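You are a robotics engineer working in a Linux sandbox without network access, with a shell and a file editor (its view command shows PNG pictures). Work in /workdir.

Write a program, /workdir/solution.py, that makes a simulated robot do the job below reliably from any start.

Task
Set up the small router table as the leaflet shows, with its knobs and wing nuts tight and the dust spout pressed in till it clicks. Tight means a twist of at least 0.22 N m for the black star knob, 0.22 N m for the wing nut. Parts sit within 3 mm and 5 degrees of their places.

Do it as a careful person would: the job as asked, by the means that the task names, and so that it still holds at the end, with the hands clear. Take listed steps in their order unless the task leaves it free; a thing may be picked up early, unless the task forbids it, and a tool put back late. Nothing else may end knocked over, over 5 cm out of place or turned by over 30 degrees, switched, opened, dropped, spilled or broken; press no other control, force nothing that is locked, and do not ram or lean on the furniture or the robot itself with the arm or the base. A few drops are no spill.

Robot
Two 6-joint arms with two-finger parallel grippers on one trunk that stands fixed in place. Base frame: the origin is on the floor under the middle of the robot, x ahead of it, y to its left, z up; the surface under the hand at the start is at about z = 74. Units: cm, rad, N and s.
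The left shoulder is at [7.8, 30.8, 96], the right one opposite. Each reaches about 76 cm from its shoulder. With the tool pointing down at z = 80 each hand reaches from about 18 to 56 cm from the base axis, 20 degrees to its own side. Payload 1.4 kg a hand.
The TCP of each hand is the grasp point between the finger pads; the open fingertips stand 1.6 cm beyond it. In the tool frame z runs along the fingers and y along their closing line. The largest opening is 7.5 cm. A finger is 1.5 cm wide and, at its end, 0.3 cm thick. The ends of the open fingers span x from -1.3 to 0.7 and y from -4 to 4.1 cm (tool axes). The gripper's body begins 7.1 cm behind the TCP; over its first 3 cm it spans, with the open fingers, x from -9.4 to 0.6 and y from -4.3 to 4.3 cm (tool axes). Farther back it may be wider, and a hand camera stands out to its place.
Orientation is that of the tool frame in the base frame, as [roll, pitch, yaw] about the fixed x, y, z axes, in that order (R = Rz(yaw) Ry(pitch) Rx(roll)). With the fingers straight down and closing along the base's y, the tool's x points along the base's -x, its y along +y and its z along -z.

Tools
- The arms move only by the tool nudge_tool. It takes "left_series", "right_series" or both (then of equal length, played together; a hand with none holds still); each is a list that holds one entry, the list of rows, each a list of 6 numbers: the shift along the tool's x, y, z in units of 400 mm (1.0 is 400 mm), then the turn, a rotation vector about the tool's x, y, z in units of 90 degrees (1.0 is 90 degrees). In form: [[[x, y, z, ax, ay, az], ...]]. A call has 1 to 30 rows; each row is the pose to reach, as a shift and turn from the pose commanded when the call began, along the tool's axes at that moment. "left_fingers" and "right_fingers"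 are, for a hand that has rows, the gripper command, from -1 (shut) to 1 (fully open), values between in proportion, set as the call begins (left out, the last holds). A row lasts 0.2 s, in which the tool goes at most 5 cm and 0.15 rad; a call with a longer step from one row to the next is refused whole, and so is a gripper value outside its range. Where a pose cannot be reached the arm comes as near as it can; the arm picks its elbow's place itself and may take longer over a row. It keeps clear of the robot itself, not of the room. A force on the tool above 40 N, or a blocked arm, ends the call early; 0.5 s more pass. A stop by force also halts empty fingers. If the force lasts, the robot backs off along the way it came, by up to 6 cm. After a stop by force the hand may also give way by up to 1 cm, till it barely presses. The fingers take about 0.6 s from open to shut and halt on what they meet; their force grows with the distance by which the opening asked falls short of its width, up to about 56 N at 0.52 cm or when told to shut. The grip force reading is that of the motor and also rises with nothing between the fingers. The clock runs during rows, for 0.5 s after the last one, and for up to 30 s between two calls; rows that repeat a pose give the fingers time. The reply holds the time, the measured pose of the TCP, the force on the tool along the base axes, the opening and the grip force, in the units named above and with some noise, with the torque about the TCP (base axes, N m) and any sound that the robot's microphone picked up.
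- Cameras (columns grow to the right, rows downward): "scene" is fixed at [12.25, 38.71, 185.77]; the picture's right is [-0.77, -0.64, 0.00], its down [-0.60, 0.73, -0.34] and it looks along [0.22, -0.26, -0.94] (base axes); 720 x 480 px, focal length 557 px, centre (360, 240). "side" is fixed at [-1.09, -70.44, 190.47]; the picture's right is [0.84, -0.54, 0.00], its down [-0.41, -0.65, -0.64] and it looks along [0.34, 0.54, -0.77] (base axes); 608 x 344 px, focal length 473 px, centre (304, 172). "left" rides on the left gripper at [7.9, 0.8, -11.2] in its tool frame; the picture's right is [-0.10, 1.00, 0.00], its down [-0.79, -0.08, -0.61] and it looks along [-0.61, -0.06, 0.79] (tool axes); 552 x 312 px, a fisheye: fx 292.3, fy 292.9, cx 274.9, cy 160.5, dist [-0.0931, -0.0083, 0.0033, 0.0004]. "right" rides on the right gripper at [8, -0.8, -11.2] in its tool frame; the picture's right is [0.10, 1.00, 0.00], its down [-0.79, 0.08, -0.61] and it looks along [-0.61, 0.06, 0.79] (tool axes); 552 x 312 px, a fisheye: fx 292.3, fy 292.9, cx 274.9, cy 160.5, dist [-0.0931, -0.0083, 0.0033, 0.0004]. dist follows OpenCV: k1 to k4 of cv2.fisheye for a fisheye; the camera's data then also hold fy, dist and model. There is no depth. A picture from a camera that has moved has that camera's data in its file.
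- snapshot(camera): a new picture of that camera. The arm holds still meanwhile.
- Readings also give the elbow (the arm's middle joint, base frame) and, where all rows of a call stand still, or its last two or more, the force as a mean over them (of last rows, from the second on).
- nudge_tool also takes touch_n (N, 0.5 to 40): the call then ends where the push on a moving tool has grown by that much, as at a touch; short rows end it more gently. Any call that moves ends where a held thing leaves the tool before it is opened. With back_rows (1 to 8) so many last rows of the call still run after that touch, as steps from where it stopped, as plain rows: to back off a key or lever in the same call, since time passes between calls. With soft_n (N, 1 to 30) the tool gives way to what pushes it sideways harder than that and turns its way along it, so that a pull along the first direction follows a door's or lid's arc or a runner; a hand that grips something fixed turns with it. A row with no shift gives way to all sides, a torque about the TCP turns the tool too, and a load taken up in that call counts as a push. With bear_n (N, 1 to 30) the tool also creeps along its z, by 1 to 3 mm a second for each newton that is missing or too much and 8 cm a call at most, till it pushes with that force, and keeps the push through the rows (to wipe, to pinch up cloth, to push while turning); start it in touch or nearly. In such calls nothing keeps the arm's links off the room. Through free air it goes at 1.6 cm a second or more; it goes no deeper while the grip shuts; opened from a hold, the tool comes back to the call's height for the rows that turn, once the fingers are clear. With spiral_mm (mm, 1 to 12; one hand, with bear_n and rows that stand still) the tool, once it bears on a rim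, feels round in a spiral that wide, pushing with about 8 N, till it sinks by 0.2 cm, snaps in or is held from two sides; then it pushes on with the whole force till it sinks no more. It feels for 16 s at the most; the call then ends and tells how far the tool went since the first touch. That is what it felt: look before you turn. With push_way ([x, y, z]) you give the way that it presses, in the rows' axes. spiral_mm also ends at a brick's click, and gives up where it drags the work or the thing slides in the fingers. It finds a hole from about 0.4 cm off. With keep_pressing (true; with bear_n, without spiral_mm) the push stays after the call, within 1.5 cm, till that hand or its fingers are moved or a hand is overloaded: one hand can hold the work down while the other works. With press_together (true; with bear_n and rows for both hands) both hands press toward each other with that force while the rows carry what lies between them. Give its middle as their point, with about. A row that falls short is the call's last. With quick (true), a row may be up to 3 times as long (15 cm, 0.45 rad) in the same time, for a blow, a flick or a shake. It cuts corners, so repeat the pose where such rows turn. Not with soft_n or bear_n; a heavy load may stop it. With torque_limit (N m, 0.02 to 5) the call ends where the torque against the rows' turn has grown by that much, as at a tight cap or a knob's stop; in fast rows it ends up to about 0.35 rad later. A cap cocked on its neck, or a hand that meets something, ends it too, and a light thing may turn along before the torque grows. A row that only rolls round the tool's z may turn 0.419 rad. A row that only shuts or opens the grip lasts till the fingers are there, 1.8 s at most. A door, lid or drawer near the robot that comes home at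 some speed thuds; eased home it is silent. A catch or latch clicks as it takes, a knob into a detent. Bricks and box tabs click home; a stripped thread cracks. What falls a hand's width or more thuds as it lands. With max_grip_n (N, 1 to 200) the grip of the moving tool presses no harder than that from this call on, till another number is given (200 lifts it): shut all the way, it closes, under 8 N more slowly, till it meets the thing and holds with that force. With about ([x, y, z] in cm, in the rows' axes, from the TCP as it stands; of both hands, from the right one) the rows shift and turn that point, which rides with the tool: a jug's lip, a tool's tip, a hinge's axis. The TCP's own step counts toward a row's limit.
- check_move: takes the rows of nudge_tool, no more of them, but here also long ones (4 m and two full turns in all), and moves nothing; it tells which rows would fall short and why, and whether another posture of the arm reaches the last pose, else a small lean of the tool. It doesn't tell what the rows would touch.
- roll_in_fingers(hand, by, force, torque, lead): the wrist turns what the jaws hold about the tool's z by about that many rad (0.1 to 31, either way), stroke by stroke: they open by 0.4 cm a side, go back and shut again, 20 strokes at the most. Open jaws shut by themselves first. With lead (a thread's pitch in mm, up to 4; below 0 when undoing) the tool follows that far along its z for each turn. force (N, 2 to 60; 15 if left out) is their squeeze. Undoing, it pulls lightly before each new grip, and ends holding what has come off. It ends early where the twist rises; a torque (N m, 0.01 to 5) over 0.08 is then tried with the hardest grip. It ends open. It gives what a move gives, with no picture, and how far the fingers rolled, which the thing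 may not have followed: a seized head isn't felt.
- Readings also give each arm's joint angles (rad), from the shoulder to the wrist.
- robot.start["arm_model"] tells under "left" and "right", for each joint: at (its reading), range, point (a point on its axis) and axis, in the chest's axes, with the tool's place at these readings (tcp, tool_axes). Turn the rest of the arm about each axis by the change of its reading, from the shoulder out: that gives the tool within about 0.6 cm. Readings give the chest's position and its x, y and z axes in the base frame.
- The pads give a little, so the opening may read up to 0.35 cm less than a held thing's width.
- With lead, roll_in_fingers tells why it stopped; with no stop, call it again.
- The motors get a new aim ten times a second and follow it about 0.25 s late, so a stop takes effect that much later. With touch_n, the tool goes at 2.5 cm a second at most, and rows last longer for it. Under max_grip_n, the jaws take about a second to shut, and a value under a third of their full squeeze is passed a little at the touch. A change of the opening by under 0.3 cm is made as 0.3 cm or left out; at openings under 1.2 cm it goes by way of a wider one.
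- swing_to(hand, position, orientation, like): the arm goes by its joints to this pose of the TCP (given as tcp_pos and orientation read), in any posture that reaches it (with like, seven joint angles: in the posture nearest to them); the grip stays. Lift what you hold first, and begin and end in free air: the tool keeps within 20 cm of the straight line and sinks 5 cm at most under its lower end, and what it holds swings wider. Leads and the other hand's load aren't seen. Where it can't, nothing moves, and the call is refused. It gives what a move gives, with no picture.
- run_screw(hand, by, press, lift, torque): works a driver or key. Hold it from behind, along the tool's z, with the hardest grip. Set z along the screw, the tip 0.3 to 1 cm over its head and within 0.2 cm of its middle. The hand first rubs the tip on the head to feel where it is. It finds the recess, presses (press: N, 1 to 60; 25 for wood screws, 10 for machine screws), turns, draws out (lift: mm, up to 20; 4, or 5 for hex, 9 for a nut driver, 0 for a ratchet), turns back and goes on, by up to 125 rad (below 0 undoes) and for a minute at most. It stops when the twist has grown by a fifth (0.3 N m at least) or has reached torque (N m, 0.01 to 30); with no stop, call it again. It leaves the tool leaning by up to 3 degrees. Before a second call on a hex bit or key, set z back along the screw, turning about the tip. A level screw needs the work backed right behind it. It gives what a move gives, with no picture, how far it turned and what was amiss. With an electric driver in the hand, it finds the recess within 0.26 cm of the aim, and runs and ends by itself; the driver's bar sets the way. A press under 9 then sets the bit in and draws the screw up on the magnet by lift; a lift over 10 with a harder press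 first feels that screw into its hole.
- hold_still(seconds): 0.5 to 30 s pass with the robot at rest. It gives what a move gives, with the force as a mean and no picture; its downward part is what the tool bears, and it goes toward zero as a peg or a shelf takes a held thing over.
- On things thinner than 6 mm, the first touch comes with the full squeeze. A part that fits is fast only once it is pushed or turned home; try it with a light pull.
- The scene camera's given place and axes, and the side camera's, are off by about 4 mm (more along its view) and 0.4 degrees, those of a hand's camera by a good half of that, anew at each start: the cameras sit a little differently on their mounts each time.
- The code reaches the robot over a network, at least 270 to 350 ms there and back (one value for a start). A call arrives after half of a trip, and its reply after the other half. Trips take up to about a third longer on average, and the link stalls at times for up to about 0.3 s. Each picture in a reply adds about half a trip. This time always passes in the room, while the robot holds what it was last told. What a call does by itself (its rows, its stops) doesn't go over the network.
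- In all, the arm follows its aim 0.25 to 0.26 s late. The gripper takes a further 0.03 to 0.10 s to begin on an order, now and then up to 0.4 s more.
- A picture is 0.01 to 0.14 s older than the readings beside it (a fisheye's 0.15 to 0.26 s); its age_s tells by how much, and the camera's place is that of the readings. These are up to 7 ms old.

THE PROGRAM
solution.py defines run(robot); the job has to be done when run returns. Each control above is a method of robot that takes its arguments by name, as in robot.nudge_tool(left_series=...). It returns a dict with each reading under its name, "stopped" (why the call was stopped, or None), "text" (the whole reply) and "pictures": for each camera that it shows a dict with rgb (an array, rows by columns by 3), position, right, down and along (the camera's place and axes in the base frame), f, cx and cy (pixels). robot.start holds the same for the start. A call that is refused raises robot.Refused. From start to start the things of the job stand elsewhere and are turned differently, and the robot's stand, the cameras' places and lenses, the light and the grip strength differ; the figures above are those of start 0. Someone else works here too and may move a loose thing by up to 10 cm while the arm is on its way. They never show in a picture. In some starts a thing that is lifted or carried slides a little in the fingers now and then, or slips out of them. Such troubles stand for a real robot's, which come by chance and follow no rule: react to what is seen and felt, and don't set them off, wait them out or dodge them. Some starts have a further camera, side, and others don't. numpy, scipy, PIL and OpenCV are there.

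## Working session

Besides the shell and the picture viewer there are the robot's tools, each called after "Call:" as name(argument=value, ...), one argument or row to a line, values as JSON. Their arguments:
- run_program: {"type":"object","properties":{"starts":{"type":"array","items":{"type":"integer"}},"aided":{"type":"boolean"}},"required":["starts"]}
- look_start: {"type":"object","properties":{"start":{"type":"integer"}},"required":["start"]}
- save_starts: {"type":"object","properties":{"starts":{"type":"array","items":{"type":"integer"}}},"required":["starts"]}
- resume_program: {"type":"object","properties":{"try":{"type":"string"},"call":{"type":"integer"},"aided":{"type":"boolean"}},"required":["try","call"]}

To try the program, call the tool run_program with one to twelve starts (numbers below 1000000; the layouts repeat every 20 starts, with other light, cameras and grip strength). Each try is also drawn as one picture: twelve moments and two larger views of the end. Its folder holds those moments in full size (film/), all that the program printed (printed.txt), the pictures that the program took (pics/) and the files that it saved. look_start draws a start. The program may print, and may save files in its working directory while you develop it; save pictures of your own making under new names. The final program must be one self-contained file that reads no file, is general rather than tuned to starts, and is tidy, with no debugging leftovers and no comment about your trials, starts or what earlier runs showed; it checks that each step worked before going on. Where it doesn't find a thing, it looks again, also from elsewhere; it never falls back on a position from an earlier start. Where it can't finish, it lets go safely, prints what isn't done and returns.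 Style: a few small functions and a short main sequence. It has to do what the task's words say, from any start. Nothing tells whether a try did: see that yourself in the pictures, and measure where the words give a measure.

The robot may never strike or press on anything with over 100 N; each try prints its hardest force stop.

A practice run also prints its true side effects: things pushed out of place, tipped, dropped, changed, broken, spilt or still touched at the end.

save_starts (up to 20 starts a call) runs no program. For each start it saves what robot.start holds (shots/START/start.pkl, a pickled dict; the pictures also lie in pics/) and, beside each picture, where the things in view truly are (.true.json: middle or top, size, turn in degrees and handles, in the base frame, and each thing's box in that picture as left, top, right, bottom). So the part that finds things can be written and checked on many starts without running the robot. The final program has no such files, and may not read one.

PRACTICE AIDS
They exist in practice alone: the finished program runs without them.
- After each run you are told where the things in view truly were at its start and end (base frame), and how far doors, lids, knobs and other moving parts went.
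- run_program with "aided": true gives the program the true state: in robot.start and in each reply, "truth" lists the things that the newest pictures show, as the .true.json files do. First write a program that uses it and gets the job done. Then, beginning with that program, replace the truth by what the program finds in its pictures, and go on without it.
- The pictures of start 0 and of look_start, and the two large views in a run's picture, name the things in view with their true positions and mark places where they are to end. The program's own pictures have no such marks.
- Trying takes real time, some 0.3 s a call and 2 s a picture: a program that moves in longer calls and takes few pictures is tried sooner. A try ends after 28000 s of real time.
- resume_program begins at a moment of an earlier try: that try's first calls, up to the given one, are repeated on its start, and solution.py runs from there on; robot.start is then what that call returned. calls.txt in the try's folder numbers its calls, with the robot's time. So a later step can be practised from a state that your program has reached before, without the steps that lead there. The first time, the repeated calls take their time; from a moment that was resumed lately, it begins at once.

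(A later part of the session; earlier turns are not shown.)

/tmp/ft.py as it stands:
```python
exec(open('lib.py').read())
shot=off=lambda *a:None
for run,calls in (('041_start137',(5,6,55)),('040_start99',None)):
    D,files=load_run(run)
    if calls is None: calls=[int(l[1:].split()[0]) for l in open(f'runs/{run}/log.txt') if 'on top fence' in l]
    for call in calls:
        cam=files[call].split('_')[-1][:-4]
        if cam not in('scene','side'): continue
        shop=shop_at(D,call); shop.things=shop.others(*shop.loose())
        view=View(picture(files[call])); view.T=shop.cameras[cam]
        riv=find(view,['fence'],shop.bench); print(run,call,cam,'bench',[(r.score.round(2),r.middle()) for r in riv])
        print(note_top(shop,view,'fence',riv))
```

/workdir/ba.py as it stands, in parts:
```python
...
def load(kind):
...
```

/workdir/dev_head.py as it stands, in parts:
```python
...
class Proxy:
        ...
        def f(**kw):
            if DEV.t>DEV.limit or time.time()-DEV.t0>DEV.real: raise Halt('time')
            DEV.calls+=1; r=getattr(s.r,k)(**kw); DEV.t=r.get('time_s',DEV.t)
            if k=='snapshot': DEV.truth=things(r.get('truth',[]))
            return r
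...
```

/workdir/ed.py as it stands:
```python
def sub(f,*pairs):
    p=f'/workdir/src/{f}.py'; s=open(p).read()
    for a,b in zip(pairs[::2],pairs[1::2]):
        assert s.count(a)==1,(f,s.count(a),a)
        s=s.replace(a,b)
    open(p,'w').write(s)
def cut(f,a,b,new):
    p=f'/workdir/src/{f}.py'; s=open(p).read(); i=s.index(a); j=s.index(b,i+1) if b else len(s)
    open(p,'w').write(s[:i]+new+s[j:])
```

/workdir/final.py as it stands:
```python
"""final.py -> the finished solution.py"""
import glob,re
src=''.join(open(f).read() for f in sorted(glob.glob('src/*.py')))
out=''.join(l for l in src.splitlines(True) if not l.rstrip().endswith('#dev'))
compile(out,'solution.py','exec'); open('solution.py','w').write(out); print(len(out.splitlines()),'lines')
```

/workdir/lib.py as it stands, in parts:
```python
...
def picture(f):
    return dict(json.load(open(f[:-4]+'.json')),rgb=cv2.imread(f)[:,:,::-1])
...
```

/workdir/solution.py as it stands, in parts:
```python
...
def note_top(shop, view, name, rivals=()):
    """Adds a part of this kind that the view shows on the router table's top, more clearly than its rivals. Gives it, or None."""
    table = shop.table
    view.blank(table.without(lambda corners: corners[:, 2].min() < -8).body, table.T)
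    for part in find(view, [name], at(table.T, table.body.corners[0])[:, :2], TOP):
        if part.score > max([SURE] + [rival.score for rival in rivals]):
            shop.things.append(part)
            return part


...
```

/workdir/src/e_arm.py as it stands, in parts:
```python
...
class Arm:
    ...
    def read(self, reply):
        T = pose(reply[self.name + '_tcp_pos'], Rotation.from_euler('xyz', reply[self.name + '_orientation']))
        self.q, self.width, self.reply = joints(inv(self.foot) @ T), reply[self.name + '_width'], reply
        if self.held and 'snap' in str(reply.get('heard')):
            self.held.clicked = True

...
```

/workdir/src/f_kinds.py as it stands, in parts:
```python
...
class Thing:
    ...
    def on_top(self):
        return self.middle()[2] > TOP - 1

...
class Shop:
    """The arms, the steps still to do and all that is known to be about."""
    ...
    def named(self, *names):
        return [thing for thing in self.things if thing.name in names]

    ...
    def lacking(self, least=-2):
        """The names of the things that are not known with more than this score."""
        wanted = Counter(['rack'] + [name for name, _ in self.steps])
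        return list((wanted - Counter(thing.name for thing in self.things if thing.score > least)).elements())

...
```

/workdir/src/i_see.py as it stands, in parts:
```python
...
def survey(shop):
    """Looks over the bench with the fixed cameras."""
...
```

```bash
cd /workdir && cat > /tmp/ft2.py <<'EOF'
exec(open('lib.py').read())
import types,os
shot=off=lambda *a:None
L=[]
def log(*a): L.append(a)
park=lambda *a:None
for d in sorted(glob.glob('runs/03[89]*')+glob.glob('runs/04[01]*'))[int(sys.argv[1])::2]:
    fs=sorted((f for f in glob.glob(d+'/pics/*.png') if not os.path.basename(f).startswith('000')),key=lambda f:int(os.path.basename(f).split('_')[0]))[:2]
    pics={f.split('_')[-1][:-4]:picture(f) for f in fs if f.split('_')[-1][:-4] in('scene','side')}
    if 'scene' not in pics: continue
    st=int(d.split('start')[1]); S=pickle.load(open(f'shots/{st%20}/start.pkl','rb')); S['pictures']={k:v for k,v in S['pictures'].items() if k in pics or k in('left','right')}|pics
    shop=Shop(types.SimpleNamespace(start=S,snapshot=lambda camera:dict(pictures=pics))); L.clear()
    try: survey(shop)
    except Trouble as e: print(d,'TROUBLE',e); continue
    print(d[5:],'fence',[(bool(f.on_top()),round(float(f.score),2)) for f in shop.named('fence')],'top',[float(a[3]) for a in L if 'on top' in a[0]],'lacking',shop.lacking(),flush=True)
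EOF
(timeout 570 python3 /tmp/ft2.py 0 > /tmp/f0.txt 2>&1 & timeout 570 python3 /tmp/ft2.py 1 > /tmp/f1.txt 2>&1; wait); cat /tmp/f0.txt /tmp/f1.txt | sort
```

```text
038_start60 fence [(False, 0.72)] top [] lacking []
038_start62 fence [(False, 0.92)] top [] lacking []
038_start63 fence [(False, 0.85)] top [] lacking []
038_start64 fence [(False, 0.76)] top [] lacking []
038_start66 fence [(False, 0.84)] top [] lacking []
038_start67 fence [(False, 0.93)] top [] lacking []
038_start68 fence [(False, 0.85)] top [] lacking []
038_start70 fence [(False, 0.87)] top [] lacking []
038_start71 fence [(False, 0.85)] top [] lacking ['washer']
038_start72 fence [(False, 0.81)] top [] lacking []
038_start76 fence [(False, 0.89)] top [] lacking []
038_start77 fence [(False, 0.48)] top [0.4000000059604645] lacking []
039_start80 fence [(False, 0.77)] top [] lacking []
039_start81 fence [(False, 0.84)] top [] lacking []
039_start82 fence [(False, 0.83)] top [] lacking []
039_start84 fence [(False, 0.8)] top [] lacking []
039_start85 fence [(False, 0.72)] top [] lacking []
039_start86 fence [(False, 0.66)] top [] lacking []
039_start89 fence [(False, 0.97)] top [] lacking []
039_start93 fence [(False, 0.79)] top [0.3499999940395355] lacking []
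039_start95 fence [(False, 0.46)] top [] lacking []
039_start97 fence [(False, 0.75)] top [0.49000000953674316] lacking []
039_start98 fence [(False, 0.79)] top [] lacking []
039_start99 fence [(False, 0.71)] top [] lacking []
040_start103 fence [(False, 0.82)] top [] lacking []
040_start107 fence [(False, 0.47)] top [] lacking []
040_start108 fence [(False, 0.7)] top [] lacking []
040_start110 fence [(False, 0.78)] top [] lacking []
040_start111 fence [(False, 0.72)] top [] lacking ['washer']
040_start112 fence [(False, 0.77)] top [] lacking []
040_start114 fence [(False, 0.78)] top [] lacking []
040_start115 fence [(False, 0.74)] top [] lacking []
040_start116 fence [(False, 0.78)] top [] lacking []
040_start119 fence [(False, 0.74)] top [] lacking []
040_start82 fence [(False, 0.83)] top [] lacking []
040_start99 fence [(False, 0.71)] top [] lacking []
041_start120 fence [(False, 0.81)] top [] lacking []
041_start121 fence [(False, 0.82)] top [] lacking []
041_start122 fence [(False, 0.84)] top [] lacking []
041_start124 fence [(False, 0.82)] top [] lacking []
041_start125 fence [(False, 0.81)] top [] lacking []
041_start126 fence [(False, 0.84)] top [] lacking []
041_start129 fence [(False, 0.94)] top [] lacking []
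041_start133 fence [(False, 0.67)] top [] lacking []
041_start136 fence [(False, 0.86)] top [] lacking []
041_start137 fence [(False, 0.5)] top [0.49000000953674316] lacking []
041_start138 fence [(False, 0.55)] top [] lacking []
041_start139 fence [(False, 0.71)] top [] lacking []
```

```bash
cd /workdir && cat > /tmp/e.py <<'EOF'
from ed import *
sub('i_see', "[rival.score for rival in rivals]", "[rival.score + .1 for rival in rivals]")
EOF
PYTHONPATH=. python3 /tmp/e.py; python3 /tmp/ft.py | tail -3; python3 final.py && python3 /tmp/lint.py && cp -r src src_042 && cp solution.py final_042.py && python3 -c "import solution"
```

```text
040_start99 69 scene bench [(np.float32(0.41), array([53.33, 29.94, 76.4 ]))]
   on top fence [52.3  29.92 84.99] 0.76 [0.82 0.89] None
<__main__.Thing object at 0x7f5d01abb9d0>
1829 lines
long drag 27
long best_haul 27
undefined set()
lines 1829 >130: 3 >140: 0 max 131
```

Call:
run_program(
  starts=[143,147,148,150,151,152,154,155,157,158,142,159],
  aided=false,
)

```text
start 143: the program ran to its end; ended at 2388 s after 913 calls; force stops 0; side effects: none; picture: runs/042_start143/film.png
truly, at the start (base frame, cm): small router table middle [48.6, 16.2, 79.6], turned -87.0 degrees; router fence middle [48.8, 40.9, 76.4], turned 2.0 degrees; orange bit guard middle [48.4, -14.7, 75.3], turned 61.0 degrees; red stop block middle [60.9, -26.9, 75.8], turned 64.0 degrees; wooden riser middle [38.2, 69.0, 74.6], turned 130.0 degrees; yellow featherboard middle [57.3, 54.0, 74.6], turned -85.0 degrees; thick white washer middle [40.6, -16.1, 74.4], turned -98.0 degrees; thick white washer middle [35.6, -6.0, 74.4], turned 91.0 degrees; black dust spout middle [39.8, 50.4, 75.9], turned -20.0 degrees;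 black star knob middle [45.0, -6.4, 75.3], turned -84.0 degrees; wing nut middle [32.8, -0.5, 74.7], turned 109.0 degrees; black star knob middle [45.8, -26.5, 75.3], turned -122.0 degrees; wing nut middle [37.3, -26.1, 74.7], turned -76.0 degrees
truly, at the end (base frame, cm): small router table middle [41.2, 25.5, 79.6], turned -98.0 degrees; router fence middle [46.5, 24.8, 84.6], turned -98.0 degrees; orange bit guard middle [41.3, 25.5, 87.6], turned -97.0 degrees; red stop block middle [39.7, 38.4, 82.8], turned -97.0 degrees; wooden riser middle [33.6, 26.6, 82.8], turned 82.0 degrees; yellow featherboard middle [34.9, 26.4, 84.0], turned -98.0 degrees; thick white washer middle [46.9, 13.6, 83.8], turned 98.0 degrees; black dust spout middle [46.4, 24.8, 87.2], turned 34.0 degrees; black star knob middle [46.8, 13.7, 85.5], turned -167.0 degrees; wing nut middle [33.2, 23.1, 85.7], turned -88.0 degrees; black star knob middle [49.8, 35.5, 85.5], turned 73.0 degrees; wing nut middle [34.1, 30.0, 85.7], turned 92.0 degrees

start 147: the program ran to its end; ended at 2322 s after 888 calls; force stops 1, the hardest at 40 N; side effects: none; picture: runs/042_start147/film.png
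truly, at the start (base frame, cm): small router table middle [49.9, 24.1, 79.6], turned -87.0 degrees; router fence middle [49.1, 47.2, 76.4], turned -1.0 degrees; orange bit guard middle [39.8, -21.1, 75.3], turned -126.0 degrees; red stop block middle [63.9, -21.1, 75.8], turned -20.0 degrees; wooden riser middle [40.9, 68.2, 74.6], turned 80.0 degrees; yellow featherboard middle [52.5, 62.7, 74.6], turned -110.0 degrees; thick white washer middle [50.7, -8.1, 74.4], turned -106.0 degrees; thick white washer middle [34.2, 5.9, 74.4], turned 132.0 degrees; black dust spout middle [62.6, 60.6, 75.9], turned 179.0 degrees; black star knob middle [44.5, -5.6, 75.3], turned -49.0 degrees; wing nut middle [36.1, -3.7, 74.7], turned 97.0 degrees; black star knob middle [47.9, 3.0, 75.3], turned 65.0 degrees; wing nut middle [44.6, -13.4, 74.7], turned -75.0 degrees
truly, at the end (base frame, cm): small router table middle [45.3, 23.9, 79.6], turned -99.0 degrees; router fence middle [50.5, 23.0, 84.6], turned -99.0 degrees; orange bit guard middle [45.3, 23.8, 87.6], turned -99.0 degrees; red stop block middle [44.0, 36.7, 82.8], turned 81.0 degrees; wooden riser middle [37.7, 25.0, 82.8], turned -99.0 degrees; yellow featherboard middle [38.9, 24.8, 84.0], turned -99.0 degrees; thick white washer middle [54.1, 33.6, 83.8], turned -80.0 degrees; black dust spout middle [50.5, 23.0, 87.2], turned 23.0 degrees; black star knob middle [54.1, 33.6, 85.5], turned -48.0 degrees; wing nut middle [37.2, 21.6, 85.7], turned 91.0 degrees; black star knob middle [50.7, 11.9, 85.5], turned -61.0 degrees; wing nut middle [38.3, 28.5, 85.7], turned 91.0 degrees

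start 148: the program ran to its end; ended at 2610 s after 971 calls; force stops 0; side effects: none; picture: runs/042_start148/film.png
truly, at the start (base frame, cm): small router table middle [46.4, 17.2, 79.6], turned -91.0 degrees; router fence middle [50.3, 42.9, 76.4], turned 10.0 degrees; orange bit guard middle [42.3, -25.7, 75.3], turned -104.0 degrees; red stop block middle [49.8, -9.9, 75.8], turned 164.0 degrees; wooden riser middle [48.9, 68.6, 74.6], turned -89.0 degrees; yellow featherboard middle [76.0, 48.4, 74.6], turned -101.0 degrees; thick white washer middle [70.4, -24.5, 74.4], turned -54.0 degrees; thick white washer middle [71.1, -8.0, 74.4], turned -54.0 degrees; black dust spout middle [38.0, 56.2, 75.9], turned -57.0 degrees; black star knob middle [49.4, -3.0, 75.3], turned 179.0 degrees; wing nut middle [52.8, -22.4, 74.7], turned 178.0 degrees; black star knob middle [42.4, -7.3, 75.3], turned -129.0 degrees; wing nut middle [40.4, -14.3, 74.7], turned 137.0 degrees
truly, at the end (base frame, cm): small router table middle [41.8, 21.2, 79.6], turned -95.0 degrees; router fence middle [47.1, 20.7, 84.6], turned -95.0 degrees; orange bit guard middle [41.8, 21.2, 87.6], turned -95.0 degrees; red stop block middle [39.7, 33.9, 82.8], turned 85.0 degrees; wooden riser middle [34.2, 21.9, 82.8], turned -95.0 degrees; yellow featherboard middle [35.4, 21.7, 84.0], turned -95.0 degrees; black dust spout middle [47.0, 20.7, 87.2], turned -157.0 degrees; black star knob middle [49.9, 31.5, 85.5], turned 81.0 degrees; wing nut middle [34.5, 25.4, 85.7], turned -96.0 degrees; black star knob middle [48.0, 9.6, 85.5], turned -162.0 degrees; wing nut middle [33.9, 18.4, 85.7], turned -92.0 degrees

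start 150: the program ran to its end; ended at 2665 s after 1005 calls; force stops 0; side effects: none; picture: runs/042_start150/film.png
truly, at the start (base frame, cm): small router table middle [49.6, 27.5, 79.6], turned -84.0 degrees; router fence middle [48.6, 51.9, 76.4], turned 0.0 degrees; orange bit guard middle [47.8, -4.5, 75.3], turned 51.0 degrees; red stop block middle [37.8, -21.4, 75.8], turned -126.0 degrees; wooden riser middle [39.0, 63.0, 74.6], turned -153.0 degrees; yellow featherboard middle [63.0, 77.8, 74.6], turned -156.0 degrees; thick white washer middle [43.9, 6.7, 74.4], turned 166.0 degrees; thick white washer middle [35.8, -9.7, 74.4], turned 137.0 degrees; black dust spout middle [73.1, 59.5, 75.9], turned 25.0 degrees; black star knob middle [46.1, -15.5, 75.3], turned 97.0 degrees; wing nut middle [53.1, -19.3, 74.7], turned -28.0 degrees; black star knob middle [32.4, 6.7, 75.3], turned -100.0 degrees; wing nut middle [67.4, -6.6, 74.7], turned 159.0 degrees
truly, at the end (base frame, cm): small router table middle [44.8, 26.6, 79.6], turned -96.0 degrees; router fence middle [50.1, 26.0, 84.6], turned -96.0 degrees; orange bit guard middle [44.8, 26.6, 87.6], turned -96.0 degrees; red stop block middle [42.9, 39.4, 82.8], turned 84.0 degrees; wooden riser middle [37.2, 27.5, 82.8], turned 84.0 degrees; yellow featherboard middle [38.4, 27.2, 84.0], turned -96.0 degrees; black dust spout middle [50.0, 26.0, 87.2], turned -112.0 degrees; black star knob middle [53.1, 36.8, 85.5], turned -104.0 degrees; wing nut middle [36.9, 23.9, 85.7], turned 92.0 degrees; black star knob middle [50.8, 14.9, 85.5], turned -105.0 degrees; wing nut middle [37.6, 30.9, 85.7], turned -83.0 degrees

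start 151: the program ran to its end; ended at 2655 s after 965 calls; force stops 0; side effects: none; picture: runs/042_start151/film.png
truly, at the start (base frame, cm): small router table middle [44.8, 32.2, 79.6], turned -84.0 degrees; router fence middle [50.1, 58.3, 76.4], turned 7.0 degrees; orange bit guard middle [44.7, -3.2, 75.3], turned 122.0 degrees; red stop block middle [63.1, 9.5, 75.8], turned -171.0 degrees; wooden riser middle [36.2, 74.2, 74.6], turned 59.0 degrees; yellow featherboard middle [48.7, 77.5, 74.6], turned -56.0 degrees; thick white washer middle [44.6, -6.3, 74.4], turned -24.0 degrees; thick white washer middle [33.8, 8.5, 74.4], turned -107.0 degrees; black dust spout middle [72.4, 65.0, 75.9], turned -51.0 degrees; black star knob middle [47.3, 8.3, 75.3], turned 99.0 degrees; wing nut middle [35.1, -4.0, 74.7], turned -42.0 degrees; black star knob middle [49.2, -12.9, 75.3], turned 91.0 degrees; wing nut middle [35.4, -14.9, 74.7], turned -23.0 degrees
truly, at the end (base frame, cm): small router table middle [44.4, 32.3, 79.6], turned -83.0 degrees; router fence middle [49.6, 32.9, 84.6], turned -83.0 degrees; orange bit guard middle [44.4, 32.2, 87.6], turned -83.0 degrees; red stop block middle [39.7, 44.3, 82.8], turned -83.0 degrees; wooden riser middle [36.8, 31.3, 82.8], turned -83.0 degrees; yellow featherboard middle [38.0, 31.4, 84.0], turned -83.0 degrees; black dust spout middle [49.5, 32.9, 87.2], turned -141.0 degrees; black star knob middle [52.9, 22.2, 85.5], turned 88.0 degrees; wing nut middle [37.3, 27.9, 85.7], turned 102.0 degrees; black star knob middle [50.2, 44.1, 85.5], turned 89.0 degrees; wing nut middle [36.4, 34.8, 85.7], turned 106.0 degrees

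start 152: the program ran to its end; ended at 2478 s after 938 calls; force stops 0; side effects: none; picture: runs/042_start152/film.png
truly, at the start (base frame, cm): small router table middle [42.3, 28.5, 79.6], turned -83.0 degrees; router fence middle [42.1, 57.0, 76.4], turned -7.0 degrees; orange bit guard middle [43.3, -8.2, 75.3], turned -101.0 degrees; red stop block middle [55.1, -12.3, 75.8], turned -21.0 degrees; wooden riser middle [31.3, 75.6, 74.6], turned 70.0 degrees; yellow featherboard middle [40.5, 74.5, 74.6], turned -89.0 degrees; thick white washer middle [37.8, -5.6, 74.4], turned -158.0 degrees; thick white washer middle [35.6, -13.1, 74.4], turned -17.0 degrees; black dust spout middle [51.3, 72.4, 75.9], turned 110.0 degrees; black star knob middle [41.7, 1.3, 75.3], turned -58.0 degrees; wing nut middle [33.4, 3.5, 74.7], turned -104.0 degrees; black star knob middle [27.7, -7.2, 75.3], turned 116.0 degrees; wing nut middle [69.6, 3.4, 74.7], turned 116.0 degrees
truly, at the end (base frame, cm): small router table middle [42.2, 28.5, 79.6], turned -83.0 degrees; router fence middle [47.5, 29.1, 84.6], turned -83.0 degrees; orange bit guard middle [42.3, 28.5, 87.6], turned -83.0 degrees; red stop block middle [37.6, 40.6, 82.8], turned 97.0 degrees; wooden riser middle [34.7, 27.7, 82.8], turned -83.0 degrees; yellow featherboard middle [35.9, 27.7, 84.0], turned -83.0 degrees; black dust spout middle [47.4, 29.1, 87.2], turned 128.0 degrees; black star knob middle [48.1, 40.3, 85.5], turned 32.0 degrees; wing nut middle [35.1, 24.1, 85.7], turned 79.0 degrees; black star knob middle [50.7, 18.4, 85.5], turned 150.0 degrees; wing nut middle [34.3, 31.1, 85.7], turned 106.0 degrees

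start 154: the program ran to its end; ended at 2479 s after 926 calls; force stops 0; side effects: none; picture: runs/042_start154/film.png
truly, at the start (base frame, cm): small router table middle [48.9, 28.2, 79.6], turned -82.0 degrees; router fence middle [49.0, 53.5, 76.4], turned -6.0 degrees; orange bit guard middle [69.4, -4.6, 75.3], turned -147.0 degrees; red stop block middle [42.5, -4.7, 75.8], turned 66.0 degrees; wooden riser middle [38.8, 78.5, 74.6], turned -146.0 degrees; yellow featherboard middle [52.0, 68.8, 74.6], turned 29.0 degrees; thick white washer middle [49.9, -16.8, 74.4], turned -61.0 degrees; thick white washer middle [45.1, -17.6, 74.4], turned -155.0 degrees; black dust spout middle [72.3, 58.5, 75.9], turned -11.0 degrees; black star knob middle [35.5, -8.6, 75.3], turned 145.0 degrees; wing nut middle [53.1, -11.0, 74.7], turned -103.0 degrees; black star knob middle [48.7, 2.7, 75.3], turned -102.0 degrees; wing nut middle [71.2, -14.1, 74.7], turned -46.0 degrees
truly, at the end (base frame, cm): small router table middle [45.0, 30.0, 79.6], turned -91.0 degrees; router fence middle [50.3, 30.0, 84.6], turned -91.0 degrees; orange bit guard middle [45.0, 30.0, 87.6], turned -90.0 degrees; red stop block middle [41.9, 42.6, 82.8], turned 89.0 degrees; wooden riser middle [37.3, 30.0, 82.8], turned 90.0 degrees; yellow featherboard middle [38.6, 30.0, 84.0], turned -90.0 degrees; black dust spout middle [50.2, 30.0, 87.2], turned -16.0 degrees; black star knob middle [52.1, 19.0, 85.5], turned -160.0 degrees; wing nut middle [37.3, 26.6, 85.7], turned 100.0 degrees; black star knob middle [52.3, 41.0, 85.5], turned -99.0 degrees; wing nut middle [37.4, 33.6, 85.7], turned 85.0 degrees

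start 155: the program ran to its end; ended at 2676 s after 997 calls; force stops 0; side effects: none; picture: runs/042_start155/film.png
truly, at the start (base frame, cm): small router table middle [44.7, 17.5, 79.6], turned -87.0 degrees; router fence middle [43.0, 53.1, 76.4], turned 87.0 degrees; orange bit guard middle [36.4, -8.5, 75.3], turned 84.0 degrees; red stop block middle [63.6, -11.2, 75.8], turned -61.0 degrees; wooden riser middle [31.8, 43.3, 74.6], turned 110.0 degrees; yellow featherboard middle [58.9, 66.6, 74.6], turned -29.0 degrees; thick white washer middle [61.0, -17.5, 74.4], turned -35.0 degrees; thick white washer middle [29.4, -5.9, 74.4], turned -77.0 degrees; black dust spout middle [67.3, 46.4, 75.9], turned 67.0 degrees; black star knob middle [41.6, -18.7, 75.3], turned 76.0 degrees; wing nut middle [41.1, -4.2, 74.7], turned -21.0 degrees; black star knob middle [52.4, -27.9, 75.3], turned 98.0 degrees; wing nut middle [42.8, -11.6, 74.7], turned -110.0 degrees
truly, at the end (base frame, cm): small router table middle [39.5, 19.8, 79.6], turned -89.0 degrees; router fence middle [44.8, 19.9, 84.6], turned -89.0 degrees; orange bit guard middle [39.5, 19.8, 87.6], turned -89.0 degrees; red stop block middle [36.0, 32.2, 82.8], turned 91.0 degrees; wooden riser middle [31.8, 19.7, 82.8], turned -89.0 degrees; yellow featherboard middle [33.1, 19.6, 84.0], turned -89.0 degrees; black dust spout middle [44.7, 19.8, 87.2], turned 92.0 degrees; black star knob middle [46.9, 9.0, 85.5], turned -37.0 degrees; wing nut middle [32.0, 16.1, 85.7], turned 102.0 degrees; black star knob middle [46.4, 30.9, 85.5], turned 22.0 degrees; wing nut middle [31.8, 23.1, 85.7], turned 89.0 degrees; green hose plug middle [30.5, 84.4, 74.7], turned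 90.0 degrees

start 157: the program ran to its end; ended at 2744 s after 1027 calls; force stops 0; side effects: none; picture: runs/042_start157/film.png
truly, at the start (base frame, cm): small router table middle [54.5, 14.5, 79.6], turned -89.0 degrees; router fence middle [52.9, 37.8, 76.4], turned -2.0 degrees; orange bit guard middle [54.5, -14.9, 75.3], turned -20.0 degrees; red stop block middle [72.4, -22.7, 75.8], turned -175.0 degrees; wooden riser middle [46.7, 46.8, 74.6], turned 176.0 degrees; yellow featherboard middle [69.2, 54.7, 74.6], turned 151.0 degrees; thick white washer middle [39.7, 10.3, 74.4], turned -80.0 degrees; thick white washer middle [47.9, -14.7, 74.4], turned 116.0 degrees; black dust spout middle [55.1, 58.9, 75.9], turned 66.0 degrees; black star knob middle [40.4, -13.5, 75.3], turned -11.0 degrees; wing nut middle [42.5, -33.3, 74.7], turned 21.0 degrees; black star knob middle [66.9, -32.6, 75.3], turned -107.0 degrees; wing nut middle [51.9, -28.3, 74.7], turned 110.0 degrees
truly, at the end (base frame, cm): small router table middle [44.3, 20.9, 79.6], turned -97.0 degrees; router fence middle [49.6, 20.2, 84.6], turned -97.0 degrees; orange bit guard middle [44.3, 20.9, 87.6], turned -97.0 degrees; red stop block middle [42.6, 33.7, 82.8], turned -97.0 degrees; wooden riser middle [36.7, 21.8, 82.8], turned 83.0 degrees; yellow featherboard middle [37.9, 21.6, 84.0], turned -97.0 degrees; black dust spout middle [49.5, 20.2, 87.2], turned -111.0 degrees; black star knob middle [50.1, 9.1, 85.5], turned -42.0 degrees; wing nut middle [36.3, 18.4, 85.7], turned 87.0 degrees; black star knob middle [52.7, 30.9, 85.5], turned -43.0 degrees; wing nut middle [37.1, 25.3, 85.7], turned 91.0 degrees

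start 158: the program ran to its end; ended at 2659 s after 990 calls; force stops 0; side effects: none; picture: runs/042_start158/film.png
truly, at the start (base frame, cm): small router table middle [39.0, 23.4, 79.6], turned -88.0 degrees; router fence middle [38.1, 46.6, 76.4], turned 3.0 degrees; orange bit guard middle [53.5, -5.8, 76.1], turned -158.0 degrees; red stop block middle [61.8, -15.3, 75.8], turned 21.0 degrees; wooden riser middle [35.5, 66.8, 74.6], turned 112.0 degrees; yellow featherboard middle [49.7, 69.8, 74.6], turned -92.0 degrees; thick white washer middle [23.1, 20.7, 74.4], turned 99.0 degrees; thick white washer middle [37.1, -12.8, 74.4], turned -142.0 degrees; black dust spout middle [50.4, 57.8, 75.9], turned 76.0 degrees; black star knob middle [25.2, 1.6, 75.3], turned -88.0 degrees; wing nut middle [24.6, -24.2, 74.7], turned -160.0 degrees; black star knob middle [28.6, -6.1, 75.3], turned -175.0 degrees; wing nut middle [37.3, -0.8, 74.7], turned 80.0 degrees; router table leaflet middle [64.3, 22.0, 96.3], turned -90.0 degrees
truly, at the end (base frame, cm): small router table middle [41.9, 29.6, 79.6], turned -90.0 degrees; router fence middle [47.2, 29.6, 84.6], turned -90.0 degrees; orange bit guard middle [41.9, 29.6, 87.6], turned -90.0 degrees; red stop block middle [38.8, 42.1, 82.8], turned -91.0 degrees; wooden riser middle [34.3, 29.6, 82.8], turned -90.0 degrees; yellow featherboard middle [35.5, 29.6, 84.0], turned -90.0 degrees; thick white washer middle [49.0, 18.5, 83.8], turned 164.0 degrees; thick white washer middle [49.1, 40.6, 83.8], turned -90.0 degrees; black dust spout middle [47.1, 29.6, 87.2], turned -149.0 degrees; black star knob middle [49.1, 18.6, 85.5], turned -158.0 degrees; wing nut middle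 [34.3, 33.1, 85.7], turned 73.0 degrees; black star knob middle [49.2, 40.6, 85.5], turned -99.0 degrees; wing nut middle [34.3, 26.1, 85.7], turned 100.0 degrees; green hose plug middle [25.5, 89.4, 74.7], turned 90.0 degrees

start 142: the program ran to its end; ended at 2582 s after 965 calls; force stops 0; side effects: none; picture: runs/042_start142/film.png
truly, at the start (base frame, cm): small router table middle [35.3, 16.8, 79.6], turned -92.0 degrees; router fence middle [37.6, 41.8, 76.4], turned 1.0 degrees; orange bit guard middle [53.3, -17.9, 76.1], turned -151.0 degrees; red stop block middle [29.1, -7.8, 75.8], turned -37.0 degrees; wooden riser middle [37.3, 71.4, 74.6], turned -172.0 degrees; yellow featherboard middle [48.4, 62.1, 74.6], turned -158.0 degrees; thick white washer middle [51.4, 10.4, 74.4], turned -52.0 degrees; thick white washer middle [22.3, -4.4, 74.4], turned -9.0 degrees; black dust spout middle [61.8, 56.2, 75.9], turned 148.0 degrees; black star knob middle [37.0, -11.2, 75.3], turned -117.0 degrees; wing nut middle [51.4, -29.5, 74.7], turned -52.0 degrees; black star knob middle [32.1, -19.6, 75.3], turned 45.0 degrees; wing nut middle [25.6, -18.3, 74.7], turned 177.0 degrees
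truly, at the end (base frame, cm): small router table middle [38.9, 17.1, 79.6], turned -90.0 degrees; router fence middle [44.3, 17.1, 84.6], turned -90.0 degrees; orange bit guard middle [39.0, 17.1, 87.6], turned -90.0 degrees; red stop block middle [35.7, 29.6, 82.8], turned 91.0 degrees; wooden riser middle [31.3, 17.1, 82.8], turned 90.0 degrees; yellow featherboard middle [32.5, 17.1, 84.0], turned -90.0 degrees; black dust spout middle [44.2, 17.1, 87.2], turned 105.0 degrees; black star knob middle [46.1, 6.1, 85.5], turned -159.0 degrees; wing nut middle [31.3, 20.6, 85.7], turned -92.0 degrees; black star knob middle [46.1, 28.1, 85.5], turned 140.0 degrees; wing nut middle [31.3, 13.6, 85.7], turned 102.0 degrees; green hose plug middle [25.5, 84.4, 74.7], turned 90.0 degrees

start 159: the program ran to its end; ended at 2541 s after 967 calls; force stops 0; side effects: none; picture: runs/042_start159/film.png
truly, at the start (base frame, cm): small router table middle [49.7, 26.0, 79.6], turned -93.0 degrees; router fence middle [65.2, 56.0, 76.4], turned 177.0 degrees; orange bit guard middle [65.8, -2.5, 75.3], turned -162.0 degrees; red stop block middle [54.8, -21.8, 75.8], turned 53.0 degrees; wooden riser middle [33.0, 33.5, 74.6], turned 104.0 degrees; yellow featherboard middle [40.3, 59.5, 74.6], turned -109.0 degrees; thick white washer middle [73.8, -9.8, 74.4], turned 7.0 degrees; thick white washer middle [32.4, -23.8, 74.4], turned 42.0 degrees; black dust spout middle [50.2, 71.4, 75.9], turned -153.0 degrees; black star knob middle [40.5, -2.0, 75.3], turned 1.0 degrees; wing nut middle [35.5, 4.2, 74.7], turned 157.0 degrees; black star knob middle [49.3, -11.0, 75.3], turned 176.0 degrees; wing nut middle [66.2, -9.5, 74.7], turned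 -168.0 degrees
truly, at the end (base frame, cm): small router table middle [42.1, 29.9, 79.6], turned -90.0 degrees; router fence middle [47.3, 29.9, 84.6], turned -90.0 degrees; orange bit guard middle [42.0, 29.9, 87.6], turned -90.0 degrees; red stop block middle [38.9, 42.4, 82.8], turned -90.0 degrees; wooden riser middle [34.4, 30.0, 82.8], turned 90.0 degrees; yellow featherboard middle [35.6, 29.9, 84.0], turned -90.0 degrees; black dust spout middle [47.2, 29.9, 87.2], turned -86.0 degrees; black star knob middle [49.2, 18.9, 85.5], turned 22.0 degrees; wing nut middle [34.4, 26.5, 85.7], turned 101.0 degrees; black star knob middle [49.3, 40.9, 85.5], turned -159.0 degrees; wing nut middle [34.5, 33.5, 85.7], turned 85.0 degrees
```

```bash
cd /workdir; cmp solution.py final_042.py && cmp solution.py runs/042_start143/solution.py && echo "same file"; for d in runs/042*; do echo "$d printed: $(wc -c < $d/printed.txt)"; done; head -c 600 runs/042_start147/printed.txt; sed -n '1,6p' runs/042_start147/calls.txt | cut -c1-260; for d in runs/042*; do echo "$d $(grep -ci 'left the tool' $d/calls.txt) $(grep -ci 'stopped' $d/calls.txt) $(grep -c swing_to $d/calls.txt) $(grep -ci 'snap\b' $d/calls.txt)"; done
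```

```text
same file
runs/042_start142 printed: 0
runs/042_start143 printed: 0
runs/042_start147 printed: 0
runs/042_start148 printed: 0
runs/042_start150 printed: 0
runs/042_start151 printed: 0
runs/042_start152 printed: 0
runs/042_start154 printed: 0
runs/042_start155 printed: 0
runs/042_start157 printed: 0
runs/042_start158 printed: 0
runs/042_start159 printed: 0
1 1.1 s swing_to
2 2.1 s swing_to
3 7.3 s nudge_tool
4 11.6 s nudge_tool
5 15.6 s nudge_tool
6 16.1 s snapshot
runs/042_start142 0 0 4 0
runs/042_start143 0 0 4 0
runs/042_start147 0 0 5 0
runs/042_start148 0 0 4 0
runs/042_start150 0 0 8 0
runs/042_start151 0 0 4 0
runs/042_start152 0 0 8 0
runs/042_start154 0 0 4 0
runs/042_start155 0 0 5 0
runs/042_start157 0 0 8 0
runs/042_start158 0 0 2 0
runs/042_start159 0 0 5 0
```

```bash
cd /workdir && cat > /tmp/meas.py <<'EOF'
import numpy as np
# table, fence, guard, block, riser, featherboard, spout, knob, knob, nut, nut : x y z yaw (as reported at the end of each try)
R={
143:"41.2 25.5 79.6 -98|46.5 24.8 84.6 -98|41.3 25.5 87.6 -97|39.7 38.4 82.8 -97|33.6 26.6 82.8 82|34.9 26.4 84.0 -98|46.4 24.8 87.2 0|46.8 13.7 85.5 0|49.8 35.5 85.5 0|33.2 23.1 85.7 0|34.1 30.0 85.7 0",
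147:"45.3 23.9 79.6 -99|50.5 23.0 84.6 -99|45.3 23.8 87.6 -99|44.0 36.7 82.8 81|37.7 25.0 82.8 -99|38.9 24.8 84.0 -99|50.5 23.0 87.2 0|54.1 33.6 85.5 0|50.7 11.9 85.5 0|37.2 21.6 85.7 0|38.3 28.5 85.7 0",
148:"41.8 21.2 79.6 -95|47.1 20.7 84.6 -95|41.8 21.2 87.6 -95|39.7 33.9 82.8 85|34.2 21.9 82.8 -95|35.4 21.7 84.0 -95|47.0 20.7 87.2 0|49.9 31.5 85.5 0|48.0 9.6 85.5 0|34.5 25.4 85.7 0|33.9 18.4 85.7 0",
150:"44.8 26.6 79.6 -96|50.1 26.0 84.6 -96|44.8 26.6 87.6 -96|42.9 39.4 82.8 84|37.2 27.5 82.8 84|38.4 27.2 84.0 -96|50.0 26.0 87.2 0|53.1 36.8 85.5 0|50.8 14.9 85.5 0|36.9 23.9 85.7 0|37.6 30.9 85.7 0",
151:"44.4 32.3 79.6 -83|49.6 32.9 84.6 -83|44.4 32.2 87.6 -83|39.7 44.3 82.8 -83|36.8 31.3 82.8 -83|38.0 31.4 84.0 -83|49.5 32.9 87.2 0|52.9 22.2 85.5 0|50.2 44.1 85.5 0|37.3 27.9 85.7 0|36.4 34.8 85.7 0",
152:"42.2 28.5 79.6 -83|47.5 29.1 84.6 -83|42.3 28.5 87.6 -83|37.6 40.6 82.8 97|34.7 27.7 82.8 -83|35.9 27.7 84.0 -83|47.4 29.1 87.2 0|48.1 40.3 85.5 0|50.7 18.4 85.5 0|35.1 24.1 85.7 0|34.3 31.1 85.7 0",
154:"45.0 30.0 79.6 -91|50.3 30.0 84.6 -91|45.0 30.0 87.6 -90|41.9 42.6 82.8 89|37.3 30.0 82.8 90|38.6 30.0 84.0 -90|50.2 30.0 87.2 0|52.1 19.0 85.5 0|52.3 41.0 85.5 0|37.3 26.6 85.7 0|37.4 33.6 85.7 0",
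155:"39.5 19.8 79.6 -89|44.8 19.9 84.6 -89|39.5 19.8 87.6 -89|36.0 32.2 82.8 91|31.8 19.7 82.8 -89|33.1 19.6 84.0 -89|44.7 19.8 87.2 0|46.9 9.0 85.5 0|46.4 30.9 85.5 0|32.0 16.1 85.7 0|31.8 23.1 85.7 0",
157:"44.3 20.9 79.6 -97|49.6 20.2 84.6 -97|44.3 20.9 87.6 -97|42.6 33.7 82.8 -97|36.7 21.8 82.8 83|37.9 21.6 84.0 -97|49.5 20.2 87.2 0|50.1 9.1 85.5 0|52.7 30.9 85.5 0|36.3 18.4 85.7 0|37.1 25.3 85.7 0",
158:"41.9 29.6 79.6 -90|47.2 29.6 84.6 -90|41.9 29.6 87.6 -90|38.8 42.1 82.8 -91|34.3 29.6 82.8 -90|35.5 29.6 84.0 -90|47.1 29.6 87.2 0|49.1 18.6 85.5 0|49.2 40.6 85.5 0|34.3 33.1 85.7 0|34.3 26.1 85.7 0",
142:"38.9 17.1 79.6 -90|44.3 17.1 84.6 -90|39.0 17.1 87.6 -90|35.7 29.6 82.8 91|31.3 17.1 82.8 90|32.5 17.1 84.0 -90|44.2 17.1 87.2 0|46.1 6.1 85.5 0|46.1 28.1 85.5 0|31.3 20.6 85.7 0|31.3 13.6 85.7 0",
159:"42.1 29.9 79.6 -90|47.3 29.9 84.6 -90|42.0 29.9 87.6 -90|38.9 42.4 82.8 -90|34.4 30.0 82.8 90|35.6 29.9 84.0 -90|47.2 29.9 87.2 0|49.2 18.9 85.5 0|49.3 40.9 85.5 0|34.4 26.5 85.7 0|34.5 33.5 85.7 0"}
P=[(0,5.25,84.6),(0,-.05,87.6),(-12.5,-3.2,82.8),(0,-7.68,82.8),(0,-6.48,84.0),(0,5.15,87.2),(11,7.15,85.5),(11,7.15,85.5),(3.5,-7.68,85.7),(3.5,-7.68,85.7)]
for s,t in R.items():
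    A=np.array([[float(x) for x in r.split()] for r in t.split('|')]); a=np.radians(A[0,3]); c,n=np.cos(a),np.sin(a)
    L=np.c_[(A[1:,:2]-A[0,:2])@np.array([[c,-n],[n,c]]),A[1:,2]]; L[6:,0]=abs(L[6:,0])
    e=np.linalg.norm(L-P,axis=1)*10; y=abs((A[1:6,3]-A[0,3]+90)%180-90)
    print(s,'worst %.1f mm, %.0f deg'%(e.max(),y.max()))
EOF
python3 /tmp/meas.py
```

```text
143 worst 1.5 mm, 1 deg
147 worst 1.5 mm, 0 deg
148 worst 0.9 mm, 0 deg
150 worst 1.1 mm, 0 deg
151 worst 1.1 mm, 0 deg
152 worst 1.8 mm, 0 deg
154 worst 1.9 mm, 1 deg
155 worst 1.4 mm, 0 deg
157 worst 1.1 mm, 0 deg
158 worst 1.5 mm, 1 deg
142 worst 1.5 mm, 1 deg
159 worst 1.3 mm, 0 deg
```

View /workdir/runs/042_start147/film.png

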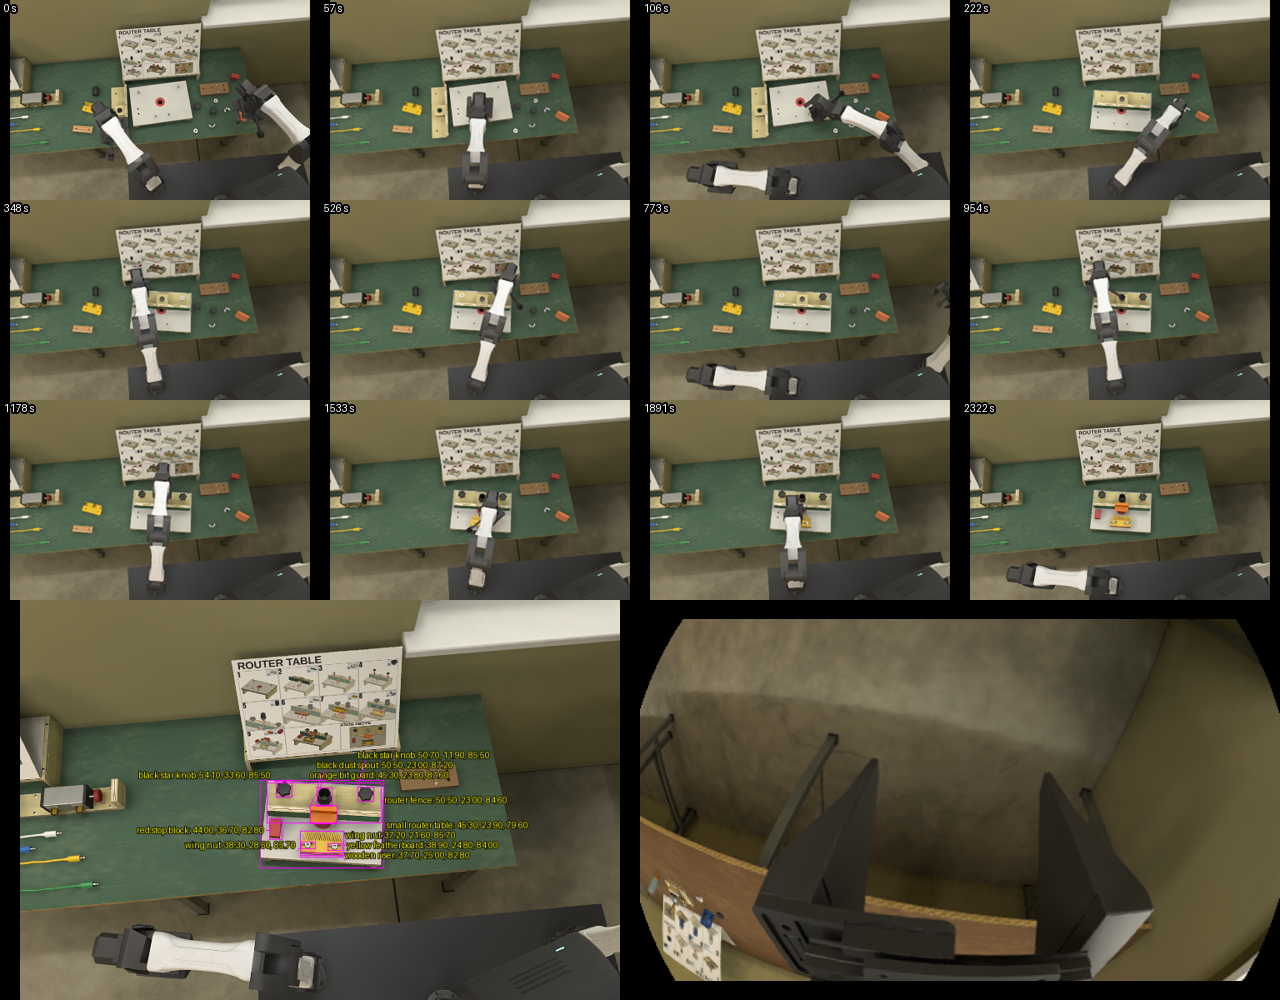

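```bash
cd /workdir && md5sum solution.py final_042.py runs/042_*/solution.py 2>/dev/null; python3 -c "import ast;ast.parse(open('solution.py').read());print('parses')"; wc -l solution.py; find runs -path '*042*' -name printed.txt -exec wc -c {} +
```

```text
65bb80f10b6753f883cecbd8e875dddc  solution.py
65bb80f10b6753f883cecbd8e875dddc  final_042.py
65bb80f10b6753f883cecbd8e875dddc  runs/042_start142/solution.py
65bb80f10b6753f883cecbd8e875dddc  runs/042_start143/solution.py
65bb80f10b6753f883cecbd8e875dddc  runs/042_start147/solution.py
65bb80f10b6753f883cecbd8e875dddc  runs/042_start148/solution.py
65bb80f10b6753f883cecbd8e875dddc  runs/042_start150/solution.py
65bb80f10b6753f883cecbd8e875dddc  runs/042_start151/solution.py
65bb80f10b6753f883cecbd8e875dddc  runs/042_start152/solution.py
65bb80f10b6753f883cecbd8e875dddc  runs/042_start154/solution.py
65bb80f10b6753f883cecbd8e875dddc  runs/042_start155/solution.py
65bb80f10b6753f883cecbd8e875dddc  runs/042_start157/solution.py
65bb80f10b6753f883cecbd8e875dddc  runs/042_start158/solution.py
65bb80f10b6753f883cecbd8e875dddc  runs/042_start159/solution.py
parses
1829 solution.py
0 runs/042_start154/printed.txt
0 runs/042_start148/printed.txt
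0 runs/042_start147/printed.txt
0 runs/042_start151/printed.txt
0 runs/042_start159/printed.txt
0 runs/042_start155/printed.txt
0 runs/042_start158/printed.txt
0 runs/042_start152/printed.txt
0 runs/042_start150/printed.txt
0 runs/042_start157/printed.txt
0 runs/042_start143/printed.txt
0 runs/042_start142/printed.txt
0 total
```

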